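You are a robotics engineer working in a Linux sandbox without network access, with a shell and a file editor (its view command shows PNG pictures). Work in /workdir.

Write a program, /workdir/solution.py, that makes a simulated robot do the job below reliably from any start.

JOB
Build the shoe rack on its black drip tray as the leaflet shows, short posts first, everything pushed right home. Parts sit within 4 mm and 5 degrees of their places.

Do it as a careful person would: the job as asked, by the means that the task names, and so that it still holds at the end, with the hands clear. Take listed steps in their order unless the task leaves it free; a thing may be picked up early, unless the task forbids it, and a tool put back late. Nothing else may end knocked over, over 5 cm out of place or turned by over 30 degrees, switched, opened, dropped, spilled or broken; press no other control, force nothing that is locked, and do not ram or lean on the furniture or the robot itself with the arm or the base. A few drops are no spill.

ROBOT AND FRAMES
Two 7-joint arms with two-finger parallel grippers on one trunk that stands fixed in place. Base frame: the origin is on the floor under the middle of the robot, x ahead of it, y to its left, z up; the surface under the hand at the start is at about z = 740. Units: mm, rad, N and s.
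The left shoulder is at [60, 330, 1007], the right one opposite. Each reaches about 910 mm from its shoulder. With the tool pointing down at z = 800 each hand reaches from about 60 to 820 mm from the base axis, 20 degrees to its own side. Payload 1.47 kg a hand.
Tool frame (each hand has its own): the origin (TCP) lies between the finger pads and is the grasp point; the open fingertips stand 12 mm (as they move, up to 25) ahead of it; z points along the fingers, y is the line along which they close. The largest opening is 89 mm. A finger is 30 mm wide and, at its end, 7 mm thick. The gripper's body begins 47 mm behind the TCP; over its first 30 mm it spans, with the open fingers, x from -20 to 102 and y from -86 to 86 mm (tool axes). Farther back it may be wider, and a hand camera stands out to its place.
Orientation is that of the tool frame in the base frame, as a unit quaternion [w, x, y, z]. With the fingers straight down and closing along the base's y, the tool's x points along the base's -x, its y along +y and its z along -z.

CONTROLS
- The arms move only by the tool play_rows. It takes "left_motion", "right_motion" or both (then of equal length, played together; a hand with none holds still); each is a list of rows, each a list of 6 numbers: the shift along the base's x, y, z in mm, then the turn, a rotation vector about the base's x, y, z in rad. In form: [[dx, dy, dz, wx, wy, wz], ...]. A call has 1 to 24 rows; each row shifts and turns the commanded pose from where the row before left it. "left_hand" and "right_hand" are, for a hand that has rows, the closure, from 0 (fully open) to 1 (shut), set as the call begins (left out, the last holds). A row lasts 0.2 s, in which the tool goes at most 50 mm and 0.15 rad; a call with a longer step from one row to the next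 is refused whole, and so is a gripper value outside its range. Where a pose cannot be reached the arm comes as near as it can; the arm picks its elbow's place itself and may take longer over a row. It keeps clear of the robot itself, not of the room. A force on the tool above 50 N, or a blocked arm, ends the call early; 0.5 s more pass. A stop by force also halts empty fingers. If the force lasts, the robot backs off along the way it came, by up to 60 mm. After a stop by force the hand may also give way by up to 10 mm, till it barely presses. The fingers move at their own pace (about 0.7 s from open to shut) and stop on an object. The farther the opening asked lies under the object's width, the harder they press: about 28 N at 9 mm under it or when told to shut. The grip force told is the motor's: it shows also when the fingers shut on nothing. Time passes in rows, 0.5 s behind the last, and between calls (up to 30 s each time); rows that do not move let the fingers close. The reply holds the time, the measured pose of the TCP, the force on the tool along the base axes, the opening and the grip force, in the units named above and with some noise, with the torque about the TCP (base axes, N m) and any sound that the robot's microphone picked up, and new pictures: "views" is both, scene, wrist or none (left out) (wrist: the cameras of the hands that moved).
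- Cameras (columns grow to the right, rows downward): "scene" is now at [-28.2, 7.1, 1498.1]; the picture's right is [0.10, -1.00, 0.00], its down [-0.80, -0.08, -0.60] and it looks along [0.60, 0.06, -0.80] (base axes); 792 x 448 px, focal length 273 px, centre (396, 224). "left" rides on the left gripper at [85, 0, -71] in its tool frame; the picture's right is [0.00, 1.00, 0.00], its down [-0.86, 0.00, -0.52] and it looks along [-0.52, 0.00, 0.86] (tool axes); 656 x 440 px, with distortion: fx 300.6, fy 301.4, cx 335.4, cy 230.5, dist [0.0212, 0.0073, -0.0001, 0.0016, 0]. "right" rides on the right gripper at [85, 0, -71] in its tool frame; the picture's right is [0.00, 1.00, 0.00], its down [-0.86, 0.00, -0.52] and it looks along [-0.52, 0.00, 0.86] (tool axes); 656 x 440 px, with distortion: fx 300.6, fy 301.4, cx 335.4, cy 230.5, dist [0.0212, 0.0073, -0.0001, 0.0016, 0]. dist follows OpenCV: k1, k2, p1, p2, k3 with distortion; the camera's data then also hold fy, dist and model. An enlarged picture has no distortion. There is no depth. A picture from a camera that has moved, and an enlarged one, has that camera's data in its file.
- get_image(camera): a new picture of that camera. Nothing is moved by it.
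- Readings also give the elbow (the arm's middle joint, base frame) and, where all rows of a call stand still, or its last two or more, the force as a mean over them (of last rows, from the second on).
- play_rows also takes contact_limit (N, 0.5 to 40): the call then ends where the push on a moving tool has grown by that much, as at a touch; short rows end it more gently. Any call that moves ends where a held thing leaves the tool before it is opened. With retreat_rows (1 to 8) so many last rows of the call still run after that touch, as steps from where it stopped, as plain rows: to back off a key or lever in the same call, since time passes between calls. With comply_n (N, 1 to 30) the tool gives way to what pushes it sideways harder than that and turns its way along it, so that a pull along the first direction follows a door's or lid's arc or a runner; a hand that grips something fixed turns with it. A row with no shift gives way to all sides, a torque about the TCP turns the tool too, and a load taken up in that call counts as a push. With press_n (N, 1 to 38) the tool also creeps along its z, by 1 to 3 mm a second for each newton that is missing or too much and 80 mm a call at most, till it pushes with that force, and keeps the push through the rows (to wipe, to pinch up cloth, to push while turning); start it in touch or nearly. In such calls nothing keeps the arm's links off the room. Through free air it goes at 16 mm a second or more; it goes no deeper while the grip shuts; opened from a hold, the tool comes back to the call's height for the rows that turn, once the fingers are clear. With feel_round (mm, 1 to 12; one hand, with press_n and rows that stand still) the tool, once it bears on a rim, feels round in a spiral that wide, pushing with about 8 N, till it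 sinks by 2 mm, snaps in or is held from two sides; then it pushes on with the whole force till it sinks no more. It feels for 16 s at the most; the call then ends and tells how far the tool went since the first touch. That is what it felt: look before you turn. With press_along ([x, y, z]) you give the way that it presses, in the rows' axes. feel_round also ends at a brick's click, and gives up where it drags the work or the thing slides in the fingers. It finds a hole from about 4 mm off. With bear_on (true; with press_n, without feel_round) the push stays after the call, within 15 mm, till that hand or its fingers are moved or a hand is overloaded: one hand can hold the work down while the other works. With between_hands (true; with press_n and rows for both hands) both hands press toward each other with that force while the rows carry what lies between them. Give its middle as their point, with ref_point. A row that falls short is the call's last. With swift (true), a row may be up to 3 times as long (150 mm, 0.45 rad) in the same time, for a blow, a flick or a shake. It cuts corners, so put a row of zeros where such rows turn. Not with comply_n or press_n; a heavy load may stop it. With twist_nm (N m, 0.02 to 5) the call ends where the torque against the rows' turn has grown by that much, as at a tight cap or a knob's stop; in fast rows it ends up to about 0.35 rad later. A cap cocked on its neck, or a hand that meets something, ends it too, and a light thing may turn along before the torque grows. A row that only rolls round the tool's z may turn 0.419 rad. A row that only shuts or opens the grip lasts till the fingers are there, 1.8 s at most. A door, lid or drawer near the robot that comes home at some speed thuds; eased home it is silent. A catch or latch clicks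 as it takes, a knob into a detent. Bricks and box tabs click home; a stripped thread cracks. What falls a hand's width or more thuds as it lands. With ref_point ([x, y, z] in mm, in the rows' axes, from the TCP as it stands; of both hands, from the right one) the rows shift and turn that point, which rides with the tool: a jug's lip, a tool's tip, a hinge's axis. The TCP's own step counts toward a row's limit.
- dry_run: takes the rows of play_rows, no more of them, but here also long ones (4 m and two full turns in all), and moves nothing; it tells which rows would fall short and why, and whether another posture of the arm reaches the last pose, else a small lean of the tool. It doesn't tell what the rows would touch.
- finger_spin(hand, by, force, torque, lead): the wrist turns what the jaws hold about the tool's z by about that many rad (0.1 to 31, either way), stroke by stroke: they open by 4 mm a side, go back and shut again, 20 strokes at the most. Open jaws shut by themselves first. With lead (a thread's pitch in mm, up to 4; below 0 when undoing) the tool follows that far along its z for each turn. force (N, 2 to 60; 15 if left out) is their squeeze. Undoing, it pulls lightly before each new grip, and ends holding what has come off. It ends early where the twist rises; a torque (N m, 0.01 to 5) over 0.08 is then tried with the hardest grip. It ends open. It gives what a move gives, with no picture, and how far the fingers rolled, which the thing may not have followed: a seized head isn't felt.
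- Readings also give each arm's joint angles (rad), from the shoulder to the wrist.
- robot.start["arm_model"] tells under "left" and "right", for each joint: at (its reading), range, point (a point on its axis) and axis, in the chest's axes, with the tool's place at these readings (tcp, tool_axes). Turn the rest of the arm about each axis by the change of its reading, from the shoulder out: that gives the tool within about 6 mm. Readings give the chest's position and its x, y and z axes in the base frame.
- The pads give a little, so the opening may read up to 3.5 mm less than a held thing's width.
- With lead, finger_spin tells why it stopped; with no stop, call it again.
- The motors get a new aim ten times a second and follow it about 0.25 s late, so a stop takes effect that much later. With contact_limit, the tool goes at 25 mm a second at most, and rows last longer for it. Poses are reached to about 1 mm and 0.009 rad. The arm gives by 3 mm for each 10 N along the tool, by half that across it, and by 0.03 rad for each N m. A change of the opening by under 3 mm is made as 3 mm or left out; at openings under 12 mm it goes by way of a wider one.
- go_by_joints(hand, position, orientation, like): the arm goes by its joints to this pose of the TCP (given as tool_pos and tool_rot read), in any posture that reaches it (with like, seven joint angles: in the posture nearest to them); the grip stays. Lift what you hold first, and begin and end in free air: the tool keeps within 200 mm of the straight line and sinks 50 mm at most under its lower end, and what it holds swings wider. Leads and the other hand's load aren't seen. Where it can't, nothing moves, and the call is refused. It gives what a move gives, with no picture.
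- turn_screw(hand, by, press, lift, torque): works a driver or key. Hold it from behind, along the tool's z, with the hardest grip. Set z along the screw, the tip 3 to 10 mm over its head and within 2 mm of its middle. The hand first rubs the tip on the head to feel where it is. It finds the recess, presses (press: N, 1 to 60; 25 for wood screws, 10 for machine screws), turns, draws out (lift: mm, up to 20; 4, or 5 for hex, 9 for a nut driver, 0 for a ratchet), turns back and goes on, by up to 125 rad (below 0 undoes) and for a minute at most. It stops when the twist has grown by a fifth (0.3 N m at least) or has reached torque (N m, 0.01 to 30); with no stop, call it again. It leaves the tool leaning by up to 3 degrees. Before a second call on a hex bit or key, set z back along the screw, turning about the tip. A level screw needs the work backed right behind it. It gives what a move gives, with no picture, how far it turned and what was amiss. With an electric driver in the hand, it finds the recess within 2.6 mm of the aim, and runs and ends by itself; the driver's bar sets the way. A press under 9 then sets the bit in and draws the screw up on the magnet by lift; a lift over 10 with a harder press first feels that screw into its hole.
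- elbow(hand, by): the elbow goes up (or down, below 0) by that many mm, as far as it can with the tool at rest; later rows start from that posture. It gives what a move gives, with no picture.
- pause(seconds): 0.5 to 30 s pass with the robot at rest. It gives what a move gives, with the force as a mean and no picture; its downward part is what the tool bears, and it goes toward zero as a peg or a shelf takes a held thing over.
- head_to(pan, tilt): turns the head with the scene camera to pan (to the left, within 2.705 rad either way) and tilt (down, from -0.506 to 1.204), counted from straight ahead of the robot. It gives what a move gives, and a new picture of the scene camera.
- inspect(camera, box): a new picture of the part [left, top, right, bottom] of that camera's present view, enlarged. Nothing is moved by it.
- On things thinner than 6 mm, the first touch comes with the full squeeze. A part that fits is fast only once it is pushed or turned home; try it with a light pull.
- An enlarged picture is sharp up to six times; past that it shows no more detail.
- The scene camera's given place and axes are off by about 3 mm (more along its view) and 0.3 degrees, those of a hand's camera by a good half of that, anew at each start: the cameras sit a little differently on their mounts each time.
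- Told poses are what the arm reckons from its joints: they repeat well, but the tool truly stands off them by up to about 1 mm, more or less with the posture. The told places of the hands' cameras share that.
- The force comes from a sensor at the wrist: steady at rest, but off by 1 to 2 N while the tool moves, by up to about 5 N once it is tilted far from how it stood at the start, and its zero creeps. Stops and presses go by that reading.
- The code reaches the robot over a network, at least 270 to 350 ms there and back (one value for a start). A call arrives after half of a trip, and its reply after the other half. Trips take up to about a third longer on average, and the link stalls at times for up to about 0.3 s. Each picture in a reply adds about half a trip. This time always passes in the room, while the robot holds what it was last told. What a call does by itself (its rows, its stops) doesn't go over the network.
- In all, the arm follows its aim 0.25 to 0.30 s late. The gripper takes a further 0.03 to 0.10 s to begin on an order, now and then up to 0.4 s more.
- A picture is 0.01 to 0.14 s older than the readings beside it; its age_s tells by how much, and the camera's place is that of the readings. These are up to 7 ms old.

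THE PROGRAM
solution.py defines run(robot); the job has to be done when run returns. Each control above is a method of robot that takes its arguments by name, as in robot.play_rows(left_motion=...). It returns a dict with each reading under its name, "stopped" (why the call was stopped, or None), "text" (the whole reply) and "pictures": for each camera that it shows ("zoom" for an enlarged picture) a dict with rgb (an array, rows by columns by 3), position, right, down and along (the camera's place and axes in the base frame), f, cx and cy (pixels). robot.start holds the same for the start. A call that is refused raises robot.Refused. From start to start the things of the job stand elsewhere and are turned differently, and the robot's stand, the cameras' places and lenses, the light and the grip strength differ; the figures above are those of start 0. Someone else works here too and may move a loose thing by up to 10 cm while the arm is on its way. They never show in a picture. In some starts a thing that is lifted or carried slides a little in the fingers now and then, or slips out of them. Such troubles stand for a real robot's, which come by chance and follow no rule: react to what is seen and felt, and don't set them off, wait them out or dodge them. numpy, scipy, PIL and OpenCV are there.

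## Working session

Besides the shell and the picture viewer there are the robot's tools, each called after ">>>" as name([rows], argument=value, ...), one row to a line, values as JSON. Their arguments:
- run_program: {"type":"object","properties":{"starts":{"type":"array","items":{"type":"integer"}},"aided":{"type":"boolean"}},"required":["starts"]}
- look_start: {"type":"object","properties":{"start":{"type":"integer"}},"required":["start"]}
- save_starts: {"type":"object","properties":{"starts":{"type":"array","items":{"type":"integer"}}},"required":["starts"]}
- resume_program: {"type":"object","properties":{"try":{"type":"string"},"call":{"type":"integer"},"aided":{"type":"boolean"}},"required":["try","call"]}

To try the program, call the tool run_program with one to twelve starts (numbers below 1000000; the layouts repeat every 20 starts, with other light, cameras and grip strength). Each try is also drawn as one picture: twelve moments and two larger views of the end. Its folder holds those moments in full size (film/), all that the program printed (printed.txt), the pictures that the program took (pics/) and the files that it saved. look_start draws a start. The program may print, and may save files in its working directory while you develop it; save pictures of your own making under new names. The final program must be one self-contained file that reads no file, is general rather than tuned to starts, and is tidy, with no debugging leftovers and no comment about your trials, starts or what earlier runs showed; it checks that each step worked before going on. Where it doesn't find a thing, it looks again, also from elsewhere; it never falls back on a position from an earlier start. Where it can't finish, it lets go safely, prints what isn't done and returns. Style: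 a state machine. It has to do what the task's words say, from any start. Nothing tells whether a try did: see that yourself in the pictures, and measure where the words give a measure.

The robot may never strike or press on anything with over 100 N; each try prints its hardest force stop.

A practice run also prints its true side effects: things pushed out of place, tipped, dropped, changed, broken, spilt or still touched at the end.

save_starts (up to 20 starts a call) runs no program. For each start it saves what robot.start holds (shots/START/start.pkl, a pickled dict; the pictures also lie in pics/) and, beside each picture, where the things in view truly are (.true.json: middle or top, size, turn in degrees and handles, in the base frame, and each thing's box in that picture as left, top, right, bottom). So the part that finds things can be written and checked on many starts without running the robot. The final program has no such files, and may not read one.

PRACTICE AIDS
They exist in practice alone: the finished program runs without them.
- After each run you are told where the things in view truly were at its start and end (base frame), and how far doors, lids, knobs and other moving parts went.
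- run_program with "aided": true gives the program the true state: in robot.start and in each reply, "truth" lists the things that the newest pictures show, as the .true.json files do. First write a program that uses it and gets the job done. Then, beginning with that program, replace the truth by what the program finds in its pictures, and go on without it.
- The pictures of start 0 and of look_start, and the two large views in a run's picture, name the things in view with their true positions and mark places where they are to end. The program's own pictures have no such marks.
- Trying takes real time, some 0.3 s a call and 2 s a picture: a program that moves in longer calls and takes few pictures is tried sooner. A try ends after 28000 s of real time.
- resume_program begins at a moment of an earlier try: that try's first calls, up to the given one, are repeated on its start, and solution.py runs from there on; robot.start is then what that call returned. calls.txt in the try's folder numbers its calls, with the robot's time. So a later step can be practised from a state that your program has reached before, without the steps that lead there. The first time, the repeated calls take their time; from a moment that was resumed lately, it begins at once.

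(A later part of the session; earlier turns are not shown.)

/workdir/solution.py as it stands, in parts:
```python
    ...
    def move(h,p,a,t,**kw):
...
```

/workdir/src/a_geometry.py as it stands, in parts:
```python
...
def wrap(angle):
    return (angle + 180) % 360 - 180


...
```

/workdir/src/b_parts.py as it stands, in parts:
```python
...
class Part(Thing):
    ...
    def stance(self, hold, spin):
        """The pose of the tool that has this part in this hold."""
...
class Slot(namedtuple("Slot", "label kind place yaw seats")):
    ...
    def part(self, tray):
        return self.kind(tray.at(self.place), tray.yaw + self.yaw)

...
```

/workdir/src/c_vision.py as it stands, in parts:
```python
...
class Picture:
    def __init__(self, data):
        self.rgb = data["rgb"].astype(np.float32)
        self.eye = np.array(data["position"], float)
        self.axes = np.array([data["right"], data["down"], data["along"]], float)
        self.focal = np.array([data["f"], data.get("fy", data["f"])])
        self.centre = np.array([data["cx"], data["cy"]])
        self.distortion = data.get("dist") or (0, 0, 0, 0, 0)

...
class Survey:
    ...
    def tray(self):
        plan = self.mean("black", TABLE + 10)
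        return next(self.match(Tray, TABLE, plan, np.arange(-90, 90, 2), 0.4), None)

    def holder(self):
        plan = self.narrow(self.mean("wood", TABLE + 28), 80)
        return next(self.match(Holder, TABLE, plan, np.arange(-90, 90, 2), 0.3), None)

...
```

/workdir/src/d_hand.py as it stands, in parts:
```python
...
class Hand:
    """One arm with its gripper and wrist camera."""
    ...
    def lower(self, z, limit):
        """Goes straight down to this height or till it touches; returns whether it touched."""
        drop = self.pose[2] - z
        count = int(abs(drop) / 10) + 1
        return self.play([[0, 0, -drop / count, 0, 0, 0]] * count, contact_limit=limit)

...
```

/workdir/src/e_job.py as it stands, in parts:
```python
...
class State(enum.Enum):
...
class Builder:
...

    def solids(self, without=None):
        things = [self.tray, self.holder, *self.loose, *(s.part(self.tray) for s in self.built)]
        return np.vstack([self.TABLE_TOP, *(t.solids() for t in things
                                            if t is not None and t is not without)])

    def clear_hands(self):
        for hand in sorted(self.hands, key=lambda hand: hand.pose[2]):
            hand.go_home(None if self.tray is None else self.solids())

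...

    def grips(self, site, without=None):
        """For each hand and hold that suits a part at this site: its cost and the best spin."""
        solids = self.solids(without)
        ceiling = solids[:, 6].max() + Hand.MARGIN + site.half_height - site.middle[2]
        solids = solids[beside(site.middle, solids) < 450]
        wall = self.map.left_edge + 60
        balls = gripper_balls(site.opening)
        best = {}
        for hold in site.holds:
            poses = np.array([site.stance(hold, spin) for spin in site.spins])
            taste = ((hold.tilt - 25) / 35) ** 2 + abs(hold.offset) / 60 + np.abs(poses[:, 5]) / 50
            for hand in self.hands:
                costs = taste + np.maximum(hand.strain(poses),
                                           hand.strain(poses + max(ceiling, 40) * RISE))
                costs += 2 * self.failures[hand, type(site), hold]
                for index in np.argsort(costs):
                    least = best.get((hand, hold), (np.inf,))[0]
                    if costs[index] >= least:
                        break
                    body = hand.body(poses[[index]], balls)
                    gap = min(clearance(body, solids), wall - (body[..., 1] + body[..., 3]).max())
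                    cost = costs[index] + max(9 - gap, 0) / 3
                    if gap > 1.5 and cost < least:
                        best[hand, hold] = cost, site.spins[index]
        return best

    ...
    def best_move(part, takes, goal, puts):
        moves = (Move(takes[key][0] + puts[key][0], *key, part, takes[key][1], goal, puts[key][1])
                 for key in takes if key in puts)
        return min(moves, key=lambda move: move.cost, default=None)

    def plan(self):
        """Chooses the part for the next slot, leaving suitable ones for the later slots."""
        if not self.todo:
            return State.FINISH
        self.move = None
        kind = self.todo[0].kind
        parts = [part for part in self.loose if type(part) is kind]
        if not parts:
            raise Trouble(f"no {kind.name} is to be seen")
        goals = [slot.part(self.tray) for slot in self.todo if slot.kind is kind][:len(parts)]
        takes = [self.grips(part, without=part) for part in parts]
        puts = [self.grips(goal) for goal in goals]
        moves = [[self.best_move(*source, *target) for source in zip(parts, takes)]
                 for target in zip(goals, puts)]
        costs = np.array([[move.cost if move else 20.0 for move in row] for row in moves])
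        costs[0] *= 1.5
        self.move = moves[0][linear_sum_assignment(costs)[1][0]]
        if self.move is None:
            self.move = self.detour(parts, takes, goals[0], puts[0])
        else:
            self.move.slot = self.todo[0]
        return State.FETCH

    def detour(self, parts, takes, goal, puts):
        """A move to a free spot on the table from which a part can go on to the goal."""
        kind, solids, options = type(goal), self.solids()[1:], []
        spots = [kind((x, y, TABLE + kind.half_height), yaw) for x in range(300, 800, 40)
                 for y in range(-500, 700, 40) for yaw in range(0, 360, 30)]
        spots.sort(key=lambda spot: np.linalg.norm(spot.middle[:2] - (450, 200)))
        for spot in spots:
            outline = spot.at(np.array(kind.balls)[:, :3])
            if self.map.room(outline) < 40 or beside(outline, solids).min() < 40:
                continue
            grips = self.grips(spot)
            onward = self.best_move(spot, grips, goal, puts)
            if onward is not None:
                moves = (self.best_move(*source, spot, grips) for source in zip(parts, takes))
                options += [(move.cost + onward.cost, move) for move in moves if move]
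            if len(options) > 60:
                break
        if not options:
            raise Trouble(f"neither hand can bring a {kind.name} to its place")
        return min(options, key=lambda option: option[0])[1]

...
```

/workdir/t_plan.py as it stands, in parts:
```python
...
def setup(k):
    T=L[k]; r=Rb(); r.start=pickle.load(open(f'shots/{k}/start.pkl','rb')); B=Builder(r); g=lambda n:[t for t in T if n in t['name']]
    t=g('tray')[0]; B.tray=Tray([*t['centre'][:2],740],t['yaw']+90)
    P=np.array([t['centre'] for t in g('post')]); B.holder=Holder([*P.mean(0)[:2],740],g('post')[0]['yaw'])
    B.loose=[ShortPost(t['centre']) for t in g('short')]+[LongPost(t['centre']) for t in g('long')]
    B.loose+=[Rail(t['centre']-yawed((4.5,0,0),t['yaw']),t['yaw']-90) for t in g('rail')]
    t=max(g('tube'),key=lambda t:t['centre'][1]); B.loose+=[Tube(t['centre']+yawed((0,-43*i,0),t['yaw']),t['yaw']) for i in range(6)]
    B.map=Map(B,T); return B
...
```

```bash
cd /workdir && python3 - <<'E'
s=open('src/c_vision.py').read()
s=s.replace('self.distortion = data.get("dist") or (0, 0, 0, 0, 0)','self.distortion = np.zeros(5) if data.get("dist") is None else data["dist"]')
open('src/c_vision.py','w').write(s)
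E
(python3 t_plan.py 0 1 2 3 4 5 6 7 8 9 > tmp/p1.txt 2>&1 & python3 t_plan.py 10 11 12 13 14 15 16 17 18 19 > tmp/p2.txt 2>&1; wait); cat tmp/p1.txt tmp/p2.txt
```

```text
0 7s pR1 pL1 pR1 pR1 rL2 slant0.6 rL0 tR1 tR1 tR1 pR0 pL0 pR0 pL0 rL2 rL0 tR1 slant0.5 tR1 slant0.6 tR0 slant0.6
1 8s pR1 pL1 pR1 pR1 rL0 rL0 tR1 tR1 tR1 pR0 pL1 pR0 pR0 rL3 rL0 tR1 tR1 tR0
2 27s pR1 pL1 pR1 pR1 rL0 rL0 tR1 tR1 tR1 pR0 pL1 pR0 pR0 rL2 slant0.6 neither hand can bring a side rail to its place
3 21s pR1 pL1 pR1 pR1 rL1 rL0 tR1 tR1 tR1 pR0 pL0 pR0 pR0 rL4[-12,0,2>-132] slant0.9 neither hand can bring a side rail to its place
4 11s pR1 pL1 pR1 pR1 rL4[-12,0,-26>-141] slant0.7 rL0 tR1 slant0.5 tR0 tR1 pR0 pL0 pR0 pL0 rL6[-12,0,-1>-141] NOVIEW rL0 tR1 slant0.5 tR1 slant0.5 tR0 slant0.7
5 15s pR1 pL1 pR1 pL1 rL6[-12,0,-1>-151] NOVIEW rL0 tR2 slant0.5 tR1 slant0.7 tR1 slant0.6 pR0 pL1 pL0 pL0 STAGEL0 rR0 rL0 tR2 slant0.7 tR2 slant0.8 tR1 slant0.9
6 16s pR1 pL1 pR1 pL1 rL2 slant0.6 rL0 tR1 slant0.5 tR1 tR1 slant0.6 pR0 pL0 pL0 pL0 rL3 slant0.9 neither hand can bring a side rail to its place
7 17s pR1 pL1 pR1 pL1 rL0 rL0 tR2 slant0.5 tR1 slant0.6 tR1 slant0.6 pR0 pL0 pR0 pL0 STAGEL0 rL1 neither hand can bring a side rail to its place
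8 6s pR1 pL1 pR1 pL1 rL4[-12,0,-15>-146] slant0.7 rL0 tR1 slant0.5 tR1 slant0.5 tR1 slant0.5 pR0 pL0 pR0 pL0 rL3 rL4[25,-60,-5>9] tR1 slant0.8 tR1 slant0.7 tR0 slant0.8
9 9s pR1 pL1 pR1 pL1 rL0 rL0 tR1 slant0.5 tR1 slant0.5 tR1 slant0.5 pR0 pL0 pR0 pL0 rL0 rL0 tR2 slant0.6 tR1 slant0.7 tR0 slant0.9
10 13s pR1 pL1 pR1 pR1 STAGEL4[-12,0,-16>-165] rL1 rL0 tR1 tR1 tR1 slant0.5 pR0 pL1 pR0 pL0 STAGEL6[-12,0,5>-165] rL2 rL2 tR1 slant0.8 tR1 slant0.7 tR0 slant0.8
11 17s pR1 pL1 pL1 pR1 rL4[-12,0,-4>-138] slant0.7 rL0 tR1 tR1 tR1 pR0 pL0 pR0 pR0 STAGEL1 rL1 rL5[12,60,14>15] tR1 slant0.5 tR1 slant0.5 tR1 slant0.5
12 14s pR1 pL1 pR1 pR1 STAGEL1 rR2 rL0 tR1 tR1 tR1 slant0.5 pR0 pL0 pR0 pL0 STAGEL2 rR5[12,60,-168>13] neither hand can bring a side rail to its place
13 11s pR1 pL1 pR1 pR1 rL0 rL0 tR1 tR1 tR1 pR0 pL0 pR0 pR0 rL0 rL0 tR1 tR1 tR0
14 11s pR1 pL1 pL1 pR1 rL2 slant0.6 rL0 tR1 tR1 tR1 pR0 pL0 pR0 pL0 rL4[0,0,-48>-141] slant1.0 rL4[12,-60,-0>14] tR1 tR1 tR0
15 12s pR1 pL1 pR1 pR1 rL1 rL0 tR1 tR1 tR1 pR0 pL0 pR0 pL0 rL3 slant0.9 rL2 tR1 slant0.5 tR1 slant0.6 tR0 slant0.6
16 9s pR1 pL1 pL1 pR1 rL3 slant0.6 rL0 tR1 tR1 tR1 pR0 pL0 pR0 pR0 rL3 rL0 tL1 tR1 slant0.6 tR0 slant0.6
17 10s pR1 pL1 pR1 pR1 rL0 rL0 tR1 tR0 tR1 pR0 pR1 pR0 pR0 rL1 rL0 tR1 tR1 tR0
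18 6s pR1 pL1 pR1 pL1 rL0 rL0 tL1 tR1 slant0.5 tR1 slant0.5 pR0 pL0 pR0 pL0 rL6[0,60,-4>-153] slant0.9 rL0 tR1 slant0.6 tR1 slant0.7 tR0 slant0.8
19 6s pR1 pL1 pL1 pR1 rL0 rL0 tR1 tR1 tR1 pR0 pL0 pR0 pR0 rL1 rL1 tR1 tR1 slant0.5 tR0 slant0.5
```

```bash
cd /workdir && cat > t_plan2.py <<'E'
from t_plan import *
for k in map(int,sys.argv[1:]):
    B=setup(k)
    print('layout',k,'tray',B.tray.middle,B.tray.yaw,'holder',B.holder.middle,B.holder.yaw,'edge',B.map.left_edge)
    for p in B.loose:
        if isinstance(p,Rail):
            g=B.grips(p,without=p)
            print('  rail',p.middle.round(),p.yaw, ' '.join(f"{h.name[0]}{tuple(ho)}:{c:.1f}" for (h,ho),(c,s) in sorted(g.items(),key=lambda kv:kv[1][0])[:9]))
    while B.todo:
        try: B.plan()
        except Trouble as e:
            print(e); goal=B.todo[0].part(B.tray); g=B.grips(goal)
            print('  goal',goal.middle.round(),goal.yaw,' '.join(f"{h.name[0]}{tuple(ho)}:{c:.1f}" for (h,ho),(c,s) in sorted(g.items(),key=lambda kv:kv[1][0])))
            for p in B.loose:
                if isinstance(p,Rail):
                    g=B.grips(p,without=p)
                    print('  rail',p.middle.round(),p.yaw, ' '.join(f"{h.name[0]}{tuple(ho)}:{c:.1f}" for (h,ho),(c,s) in sorted(g.items(),key=lambda kv:kv[1][0])))
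            break
        m=B.move; B.loose.remove(m.part)
        if isinstance(m.part,Rail): print('   move',m.part.middle.round(),m.hand.name,m.hold,m.slot and m.slot.label,round(m.cost,1))
        if m.slot: B.built.append(B.todo.pop(0))
        else: B.loose.append(m.goal)
E
(python3 t_plan2.py 2 3 6 > tmp/p1.txt 2>&1 & python3 t_plan2.py 7 12 > tmp/p2.txt 2>&1; wait); cat tmp/p1.txt tmp/p2.txt
```

```text
layout 2 tray [485. 169. 740.] -5.0 holder [295.375 234.25  740.   ] -94.0 edge 711.0
  rail [482. 400. 762.] -180.0 l(180, 25, 0):0.0 l(180, 12, 0):0.1 l(180, 0, 0):0.5 l(180, 25, 60):1.0 l(180, -12, 0):1.1 l(180, 12, 60):1.1 l(180, 0, 60):1.5 l(180, 12, -60):1.6 l(180, 0, -60):2.0
  rail [645. 460. 762.] -178.0 l(180, 25, 0):0.0 l(180, 12, 0):0.1 l(180, 0, 0):0.5 l(180, 25, 60):1.0 l(180, 12, 60):1.1 l(180, -12, 0):1.7 l(180, 25, -60):1.9 l(180, 12, -60):2.1 l(180, 0, 60):2.2
  rail [437. 510. 762.] 0.0 l(0, 25, 0):0.0 l(0, 12, 0):0.1 l(0, 37, 0):0.4 l(0, 0, 0):0.5 l(0, 25, 60):1.0 l(0, 37, 60):1.1 l(0, -12, 0):1.1 l(0, 12, 60):1.1 l(0, 12, -60):1.2
  rail [504. 647. 762.] -152.0 l(180, 25, 0):0.0 l(180, 37, 0):0.1 l(180, 12, 0):0.1 l(180, 0, 0):0.5 l(180, 25, -60):1.0 l(180, 25, 60):1.0 l(180, -12, 0):1.1 l(180, 37, 60):1.1 l(180, 12, -60):1.1
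   move [437. 510. 762.] left Hold(flip=0, tilt=25, offset=0) lower right rail 0.2
   move [645. 460. 762.] left Hold(flip=180, tilt=25, offset=0) lower left rail 0.0
   move [504. 647. 762.] left Hold(flip=180, tilt=12, offset=0) upper right rail 1.5
neither hand can bring a side rail to its place
  goal [499. 328. 970.] 175.0 l(180, 25, 0):0.0 l(180, 37, 0):0.1 l(180, 12, 0):0.1 l(180, 0, 0):0.5 l(180, 25, -60):1.0 l(180, 25, 60):1.0 l(180, -12, 0):1.1 l(180, 37, 60):1.1 l(180, 12, -60):1.1 l(180, 12, 60):1.1 l(180, 0, -60):1.5 l(180, 0, 60):1.5 l(180, -12, -60):2.1 l(180, -12, 60):2.1
  rail [482. 400. 762.] -180.0 
layout 3 tray [531.   7. 740.] 3.0 holder [336.375 171.125 740.   ] -95.0 edge 628
  rail [515. 235. 762.] -181.0 l(180, 25, 0):0.0 l(180, 12, 0):0.2 l(180, 0, 0):0.6 r(180, 25, 0):0.7 l(180, 25, 60):1.0 r(180, 37, 0):1.1 l(180, -12, 0):1.2 l(180, 12, -60):1.2 l(180, 12, 60):1.2
  rail [552. 320. 762.] -180.0 l(180, 25, 0):0.0 l(180, 12, 0):0.2 l(180, 0, 0):0.5 l(180, 25, 60):1.0 l(180, 25, -60):1.0 l(180, -12, 0):1.1 l(180, 12, 60):1.2 l(180, 12, -60):1.2 l(180, 0, 60):1.5
  rail [551. 421. 762.] -181.0 l(180, 25, 0):0.0 l(180, 12, 0):0.1 l(180, 0, 0):0.5 l(180, 25, -60):1.0 l(180, 25, 60):1.0 l(180, -12, 0):1.1 l(180, 12, -60):1.1 l(180, 12, 60):1.1 l(180, 0, -60):1.5
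  rail [397. 474. 762.] -3.0 l(0, 12, 0):0.2 l(0, 0, 0):0.5 l(0, 25, 0):0.9 l(0, 25, 60):1.0 l(0, -12, 0):1.1 l(0, 12, 60):1.1 l(0, 37, 60):1.5 l(0, 0, 60):1.5 l(0, 0, -60):1.5
   move [397. 474. 762.] left Hold(flip=0, tilt=12, offset=0) lower right rail 0.6
   move [551. 421. 762.] left Hold(flip=180, tilt=25, offset=0) lower left rail 0.1
   move [552. 320. 762.] left Hold(flip=180, tilt=-12, offset=0) upper right rail 4.1
neither hand can bring a side rail to its place
  goal [523. 167. 970.] 183.0 l(180, 25, 0):0.1 l(180, 37, 0):0.2 r(180, 25, 0):0.2 l(180, 12, 0):0.2 r(180, 37, 0):0.3 l(180, 0, 0):0.6 l(180, 25, 60):1.1 l(180, 25, -60):1.1 l(180, 37, 60):1.2 l(180, -12, 0):1.2 l(180, 12, 60):1.2 l(180, 12, -60):1.3 r(180, 25, -60):1.3 r(180, 37, 60):1.3 r(180, 12, -60):1.4 r(180, 12, 0):1.5 l(0, 12, 0):1.6 l(180, 0, 60):1.6 l(180, 0, -60):1.6 l(0, 25, 0):1.9 l(0, 0, 0):1.9 r(180, 25, 60):2.1 l(180, -12, -60):2.2 l(0, 25, 60):2.4 l(0, 37, 60):2.5 l(0, 12, 60):2.5 l(0, -12, 0):2.5 l(180, -12, 60):2.7 l(0, 0, 60):2.9 r(180, 0, -60):2.9 l(0, 0, -60):3.0 l(0, 12, -60):3.1 r(0, -12, 60):3.1 r(0, -12, 0):3.3 l(0, -12, 60):3.5 l(0, -12, -60):3.6 r(0, 0, 60):3.6
  rail [515. 235. 762.] -181.0 
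layout 6 tray [592. 162. 740.] 0.0 holder [391.5 314.5 740. ] -84.0 edge 725.0
  rail [627. 397. 762.] -174.0 l(180, 25, 0):0.0 l(180, 12, 0):0.2 l(180, 0, 0):0.5 l(180, 25, 60):1.0 l(180, 25, -60):1.0 l(180, -12, 0):1.1 l(180, 12, 60):1.2 l(180, 12, -60):1.2 l(180, 0, 60):1.5
  rail [599. 466. 762.] -178.0 l(180, 25, 0):0.0 l(180, 12, 0):0.1 l(180, 0, 0):0.5 l(180, 25, -60):1.0 l(180, 25, 60):1.0 l(180, -12, 0):1.1 l(180, 12, -60):1.1 l(180, 12, 60):1.1 l(180, 0, -60):1.5
  rail [528. 552. 762.] -173.0 l(180, 25, 0):0.0 l(180, 12, 0):0.1 l(180, 0, 0):0.5 l(180, 25, 60):1.0 l(180, 25, -60):1.0 l(180, -12, 0):1.1 l(180, 12, 60):1.1 l(180, 12, -60):1.1 l(180, 0, 60):1.5
  rail [475. 661. 762.] -169.0 l(180, 25, 0):0.0 l(180, 37, 0):0.1 l(180, 12, 0):0.1 l(180, 0, 0):0.5 l(180, 25, 60):1.0 l(180, 25, -60):1.0 l(180, 37, 60):1.1 l(180, -12, 0):1.1 l(180, 12, 60):1.1
   move [599. 466. 762.] left Hold(flip=180, tilt=0, offset=0) lower right rail 2.3
   move [528. 552. 762.] left Hold(flip=180, tilt=25, offset=0) lower left rail 0.0
   move [475. 661. 762.] left Hold(flip=180, tilt=0, offset=0) upper right rail 2.8
neither hand can bring a side rail to its place
  goal [592. 322. 970.] 180.0 l(180, 25, 0):0.0 l(180, 37, 0):0.1 l(180, 12, 0):0.2 l(180, 0, 0):0.5 l(180, 25, 60):1.0 l(180, 25, -60):1.0 l(180, 37, 60):1.1 l(180, 12, 60):1.2 l(180, 12, -60):1.2 l(180, -12, 0):1.2 l(180, 0, -60):1.5 l(180, 0, 60):1.5 l(180, -12, -60):2.1
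  rail [627. 397. 762.] -174.0 
layout 7 tray [658. 167. 740.] -6.0 holder [440.5 181.  740. ] -98.0 edge 774.0
  rail [625. 403. 762.] -177.0 l(180, 25, 0):0.0 l(180, 12, 0):0.1 l(180, 0, 0):0.5 l(180, 25, 60):1.0 l(180, -12, 0):1.1 l(180, 12, 60):1.1 l(180, 25, -60):1.2 l(180, 12, -60):1.5 l(180, 0, 60):1.5
  rail [669. 465. 762.] -179.0 l(180, 25, 0):0.0 l(180, 37, 0):0.1 l(180, 12, 0):0.1 l(180, 0, 0):0.5 l(180, 25, -60):1.0 l(180, 12, -60):1.1 l(180, 0, -60):1.5 l(180, -12, -60):2.1 l(180, 25, 60):2.2
  rail [683. 570. 762.] -169.0 l(180, 25, 0):0.0 l(180, 37, 0):0.1 l(180, 12, 0):0.1 l(180, 25, -60):1.0 l(180, 25, 60):1.0 l(180, 37, 60):1.1 l(180, 12, -60):1.1 l(180, 0, 0):1.5 l(180, 0, -60):1.5
  rail [503. 702. 762.] -4.0 l(0, 25, 0):0.1 l(0, 37, 0):0.2 l(0, 12, 0):0.2 l(0, 0, 0):0.6 l(0, 25, 60):1.1 l(0, 25, -60):1.1 l(0, 37, 60):1.2 l(0, -12, 0):1.2 l(0, 12, 60):1.2
   move [503. 702. 762.] left Hold(flip=0, tilt=25, offset=0) lower right rail 0.2
   move [669. 465. 762.] left Hold(flip=180, tilt=25, offset=0) lower left rail 0.0
   move [683. 570. 762.] left Hold(flip=180, tilt=25, offset=0) None 0.4
   move [460. 540. 762.] left Hold(flip=0, tilt=25, offset=0) upper right rail 0.8
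neither hand can bring a side rail to its place
  goal [675. 326. 970.] 174.0 l(180, 25, 0):0.0 l(180, 37, 0):0.1 l(180, 12, 0):0.1 l(180, 25, -60):1.0 l(180, 25, 60):1.0 l(180, 37, 60):1.1 l(180, 12, -60):1.1 l(180, 0, 0):1.2 l(180, 0, -60):1.5 l(180, 12, 60):1.8 l(180, -12, -60):2.8
  rail [625. 403. 762.] -177.0 
layout 12 tray [670.  11. 740.] 3.0 holder [467.  126.5 740. ] -88.0 edge 628
  rail [655. 250. 762.] -176.0 l(180, 25, 0):0.0 l(180, 12, 0):0.2 l(180, 0, 0):0.6 l(180, 25, 60):1.0 l(180, 25, -60):1.1 l(180, 12, 60):1.2 l(180, 12, -60):1.2 l(180, 0, -60):1.6 l(180, -12, 0):1.9
  rail [631. 318. 762.] -178.0 l(180, 25, 0):0.0 l(180, 12, 0):0.2 l(180, 0, 0):0.5 l(180, 25, 60):1.0 l(180, -12, 0):1.1 l(180, 12, 60):1.2 l(180, 12, -60):1.2 l(180, 0, 60):1.5 l(180, 0, -60):1.5
  rail [631. 389. 762.] -177.0 l(180, 25, 0):0.0 l(180, 37, 0):0.1 l(180, 12, 0):0.1 l(180, 0, 0):0.5 l(180, 25, -60):1.0 l(180, 25, 60):1.0 l(180, -12, 0):1.1 l(180, 37, 60):1.1 l(180, 12, -60):1.1
  rail [559. 516. 762.] -219.0 l(180, 25, 0):0.1 l(180, 37, 0):0.3 l(180, 12, 0):0.3 l(180, 0, 0):0.7 l(180, 25, 60):1.1 l(180, 25, -60):1.2 l(180, 37, 60):1.2 l(180, 12, 60):1.2 l(180, -12, 0):1.3
   move [631. 389. 762.] left Hold(flip=180, tilt=37, offset=0) None 1.1
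   move [ 580. -220.  762.] right Hold(flip=0, tilt=25, offset=0) lower right rail 2.1
   move [631. 318. 762.] left Hold(flip=180, tilt=25, offset=0) lower left rail 0.1
   move [559. 516. 762.] left Hold(flip=180, tilt=37, offset=0) None 1.9
   move [ 580. -220.  762.] right Hold(flip=0, tilt=12, offset=60) upper right rail 5.3
neither hand can bring a side rail to its place
  goal [662. 171. 970.] 183.0 l(180, 25, 0):0.1 l(180, 37, 0):0.2 l(180, 12, 0):0.2 l(180, 25, 60):1.1 l(180, 25, -60):1.1 l(180, 37, 60):1.2 l(180, 12, -60):1.2 r(180, 37, 0):1.6 l(180, 0, 0):1.6 l(180, 0, -60):1.6 l(180, 12, 60):2.2 r(180, 25, -60):2.4 l(0, -12, 0):2.6 l(0, 0, 60):3.0 l(0, 0, 0):3.0 l(180, -12, -60):3.2 l(0, -12, 60):3.6 l(0, 12, 60):3.6 l(0, -12, -60):4.6
  rail [655. 250. 762.] -176.0 
```

```bash
cd /workdir && python3 - <<'E'
s=open('src/e_job.py').read()
old=s[s.index("    def solids(self, without=None):"):s.index("    def clear_hands")]
new='''    def solids(self, without=None, ahead=0):
        """All that stands in the way now, or once so many more slots are filled."""
        placed = [slot.part(self.tray) for slot in self.built + self.todo[:ahead]]
        things = [self.tray, self.holder, *self.loose, *placed]
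        return np.vstack([self.TABLE_TOP, *(t.solids() for t in things if t is not without)])

'''
s=s.replace(old,new)
s=s.replace('''    def grips(self, site, without=None):
        """For each hand and hold that suits a part at this site: its cost and the best spin."""
        solids = self.solids(without)
''','''    def grips(self, site, ahead=0):
        """For each hand and hold that suits a part at this site: its cost and the best spin."""
        solids = self.solids(site, ahead)
''')
old=s[s.index("        goals = [slot.part(self.tray) for slot in self.todo if slot.kind is kind]"):s.index("        else:\n            self.move.slot = self.todo[0]")]
new='''        moves = []
        for ahead, slot in enumerate(self.todo):
            if slot.kind is kind and len(moves) < len(parts):
                goal = slot.part(self.tray)
                puts = self.grips(goal, ahead)
                moves.append([self.best_move(part, self.grips(part, ahead), goal, puts)
                              for part in parts])
        costs = np.array([[move.cost if move else 20.0 for move in row] for row in moves])
        costs[0] *= 1.5
        self.move = moves[0][linear_sum_assignment(costs)[1][0]]
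        if self.move is None:
            self.move = self.detour(parts, self.todo[0].part(self.tray))
'''
s=s.replace(old,new)
s=s.replace('''    def detour(self, parts, takes, goal, puts):''','''    def detour(self, parts, goal):''')
s=s.replace('''        kind, solids, options = type(goal), self.solids()[1:], []
''','''        kind, solids, options = type(goal), self.solids()[1:], []
        takes, puts = [self.grips(part) for part in parts], self.grips(goal)
''')
open('src/e_job.py','w').write(s)
s=open('t_plan2.py').read().replace(",without=p","");open('t_plan2.py','w').write(s)
E
(python3 t_plan.py 0 1 2 3 4 5 6 7 8 9 > tmp/p1.txt 2>&1 & python3 t_plan.py 10 11 12 13 14 15 16 17 18 19 > tmp/p2.txt 2>&1; wait); cat tmp/p1.txt tmp/p2.txt | sed 's/p[RL][01] //g; s/t[RL][012]\( slant0.[5-9]\)\? \?//g'
```

```text
0 11s rL2 slant0.6 rL0 rL2 rL0 
1 11s rL2 rL0 rL0 rL0 
2 12s rL1 rL0 rL0 rL0 
3 10s rL2 rL0 rL1 rL0 
4 11s rL4[-12,0,5>-141] slant0.7 rL0 rL5[-12,0,-26>-141] slant1.1 rL0 
5 14s rL6[-12,0,-1>-151] NOVIEW rL0 STAGEL0 rR0 rL0 
6 11s rL2 slant0.6 rL0 rL3 slant0.9 rL0 
7 10s rL3 slant0.8 rL0 rL0 rL0 
8 11s rL4[-12,0,-15>-146] slant0.7 rL0 rL3 rL0 
9 11s rL0 rL0 rL0 rL0 
10 14s STAGEL4[-12,0,-16>-165] rL1 rL0 STAGEL6[-12,0,5>-165] rL2 rL2 
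11 11s rL3 rL0 rL5[-12,0,-1>-138] slant1.0 rL0 
12 13s STAGEL1 rR2 rL0 STAGEL2 rR5[12,60,-168>13] rL0 
13 11s rL0 rL0 rL0 rL0 
14 12s rL2 slant0.6 rL0 rL3 slant0.9 rL0 
15 11s rL1 rL0 rL3 slant0.9 rL0 
16 11s rL3 slant0.6 rL0 rL3 rL0 
17 11s rL0 rL0 rL1 rL0 
18 10s rL0 rL0 rL3 slant1.0 rL0 
19 11s rL0 rL0 rL1 rL1 
```

```bash
cd /workdir && cp solution.py old/last_exp.py && cat > src/z_dev.py <<'E'


# ======================================================================= dev logging
import pickle, traceback, time
LOG = open("log.txt", "w")
def log(*a):
    print(*a, file=LOG, flush=True)
TRUTH = {}
CLOCK = [0.0]
def r1(v): return np.round(np.array(v, float), 1).tolist()
_call = Hand.call
def call(self, control, **a):
    r = _call(self, control, **a)
    CLOCK[0] = r.get("clock", CLOCK[0])
    for t in r.get("truth", None) or []:
        TRUTH[t["name"]] = t
    TRUTH["_last"] = r.get("truth", None) or []
    NCALL[0] += 1
    if r.get("stopped") or "sound" in r.get("text", "").lower() or {"contact_limit", "press_n"} & a.keys():
        opts = {k: v for k, v in a.items() if "motion" not in k and k != "press_along"}
        log(f"    #{NCALL[0]} {control} {opts} -> z {self.pose[2]:.1f} xy {r1(self.pose[:2])} F {r.get(self.name+'_force')} T {r.get(self.name+'_torque')} gap {self.opening} stop={r.get('stopped')}",
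            *[l for l in r.get("text", "").split("\n") if "sound" in l.lower() or "feel" in l.lower() or "felt" in l.lower()])
    return r
NCALL = [0]
Hand.call = call
_sight = Hand.sight
def sight(self, mark, work, solids, slant=(0, 0)):
    eye, point = _sight(self, mark, work, solids, slant)
    d = eye - point
    log(f"    #{NCALL[0]} sight {r1(point)} off {r1((point - mark.point)[:2])} slant {np.round(d[:2] / d[2], 2).tolist()} h {d[2]:.0f} score {SCORE[0]:.2f}")
    return eye, point
Hand.sight = sight
SCORE = [0]
_find = Picture.find
def find(self, mark, search, **k):
    p = _find(self, mark, search, **k)
    SCORE[0] = self.score
    if p is None: log(f"    #{NCALL[0]} not found {r1(mark.point)} score {self.score:.2f}")
    return p
Picture.find = find
def near_truth(thing):
    c = [t for t in TRUTH.get("_last", []) if thing.name.split()[-1] in t["name"]]
    if not c: return None
    t = min(c, key=lambda t: np.linalg.norm(np.array(t["centre"]) - thing.middle))
    return t["name"], r1(np.array(t["centre"]) - thing.middle), t.get("yaw"), {k: v for k, v in t.items() if k in ("tilt", "lean")}
def wrap_state(name):
    f = getattr(Builder, name)
    def g(self):
        log(f"[{CLOCK[0]:.0f}s #{NCALL[0]}] {name}")
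        try:
            s = f(self)
        except Trouble as e:
            log("  TROUBLE", e)
            raise
        m = self.move
        if name == "survey":
            log("  tray", r1(self.tray.middle), self.tray.yaw, "holder", r1(self.holder.middle), self.holder.yaw, "edge", self.map.left_edge)
            for p in self.loose:
                if not isinstance(p, Post): log("  ", p.name, r1(p.middle), p.yaw, round(float(p.score), 2))
        if name == "calibrate":
            for h in self.hands: log("  cal", h.name, np.round(h.fit.x * [1, 1, 1, 1e3, 1e3, 1e3, 1, 1, 1], 2).tolist(), "max", np.abs(h.fit.fun).max().round(1))
        if name == "count_posts":
            log("  posts", [(p.name, r1(p.middle[:2])) for p in self.loose if isinstance(p, Post)])
        if name == "plan" and m is not None and s is State.FETCH:
            log("  move", m.slot and m.slot.label, m.hand.name, m.hold, r1(m.part.middle), round(m.part.yaw), m.take, "->", r1(m.goal.middle), m.put, round(m.cost, 1))
        if name == "fetch":
            log("  part was", r1(m.part.middle), round(m.part.yaw, 1), "gap", m.hand.opening)
        if name == "aim":
            log("  tray", r1(self.tray.middle), round(self.tray.yaw, 2), "goal", r1(m.goal.middle))
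        if name == "check":
            log("  truth", near_truth(m.goal))
        return s
    setattr(Builder, name, g)
for _s in State:
    if _s is not State.DONE: wrap_state(_s.value)
_sd = Builder.set_down
def set_down(self, part, spin, *a, **k):
    pose = part.stance(self.move.hold, spin)
    log("  set_down at", r1(pose))
    h = _sd(self, part, spin, *a, **k)
    log("  height", round(h, 1), "pose off", r1(wrap(self.move.hand.pose - pose)))
    return h
Builder.set_down = set_down
_print = print
def print(*a, **k):
    if k.get("file") is None:
        log("  >>", *a)
        if "in place" in str(a[0]) or "check" in str(a[0])[:9] and len(a) > 1: return
    _print(*a, **k)
def run(robot):
    try:
        Builder(robot).run()
    except Exception:
        log(traceback.format_exc()); _print(traceback.format_exc()[-900:])
    _print("clock", CLOCK[0], "calls", NCALL[0])
E
cat > build.sh <<'E'
#!/bin/bash
cd /workdir
cat src/a_geometry.py src/b_parts.py src/c_vision.py src/d_hand.py src/e_job.py > solution.py
for f in "$@"; do cat src/$f.py >> solution.py; done
python3 -m py_compile solution.py && wc -l solution.py
E
chmod +x build.sh && ./build.sh z_dev
```

```text
1092 solution.py
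```

>>> run_program(starts=[1], aided=true)

```text
start 1: the program ran to its end; ended at 2128 s after 1156 calls; force stops 0; side effects: none; picture: runs/012_start1/film.png
truly, at the start (base frame, mm): rack drip tray middle [535.0, 3.0, 754.0], turned -96.0 degrees; short post middle [317.0, 125.0, 775.0], turned -86.0 degrees; short post middle [320.0, 80.0, 775.0], turned -86.0 degrees; short post middle [323.0, 36.0, 775.0], turned -86.0 degrees; short post middle [326.0, -8.0, 775.0], turned -86.0 degrees; side rail middle [489.0, 248.0, 762.0], turned -85.0 degrees; side rail middle [482.0, 309.0, 762.0], turned -90.0 degrees; shelf tube middle [458.0, -265.0, 760.0], turned 1.0 degrees; shelf tube middle [459.0, -308.0, 760.0], turned 1.0 degrees; shelf tube middle [459.0, -351.0, 760.0], turned 1.0 degrees; long post middle [305.0, 302.0, 815.0], turned -86.0 degrees; long post middle [308.0, 258.0, 815.0], turned -86.0 degrees; long post middle [311.0, 214.0, 815.0], turned -86.0 degrees; long post middle [314.0, 169.0, 815.0], turned -86.0 degrees; side rail middle [457.0, 392.0, 762.0], turned -92.0 degrees; side rail middle [519.0, 459.0, 762.0], turned 87.0 degrees
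truly, at the end (base frame, mm): rack drip tray middle [528.0, -3.0, 754.0], turned -97.0 degrees; short post middle [608.0, -173.0, 779.0], turned -138.0 degrees; short post middle [413.0, -151.0, 779.0], turned -126.0 degrees; short post middle [644.0, 145.0, 779.0], turned -62.0 degrees; side rail middle [511.0, -157.0, 816.0], turned 84.0 degrees; side rail middle [546.0, 151.0, 816.0], turned -97.0 degrees; shelf tube middle [529.0, -3.0, 974.0], turned 83.0 degrees; shelf tube middle [469.0, 4.0, 974.0], turned 83.0 degrees; shelf tube middle [588.0, -9.0, 820.0], turned 83.0 degrees; long post middle [450.0, 167.0, 893.0], turned -17.0 degrees; long post middle [608.0, -173.0, 893.0], turned -137.0 degrees; long post middle [413.0, -151.0, 893.0], turned -32.0 degrees; long post middle [644.0, 144.0, 893.0], turned -107.0 degrees; side rail middle [546.0, 150.0, 970.0], turned -97.0 degrees; side rail middle [511.0, -157.0, 970.0], turned 84.0 degrees; shelf tube middle [588.0, -10.0, 974.0], turned 83.0 degrees
aim: the left arm fell short of its goal
aim: the left arm fell short of its goal
aim: the left arm fell short of its goal
aim: the left arm fell short of its goal
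fetch: the right arm fell short of its goal
fetch: the right arm fell short of its goal
check: nothing is to be seen where expected at [644. 145. 968.]
fetch: the right arm fell short of its goal
aim: the right arm fell short of its goal
The rack is built.
clock 2128.1 calls 1156
```

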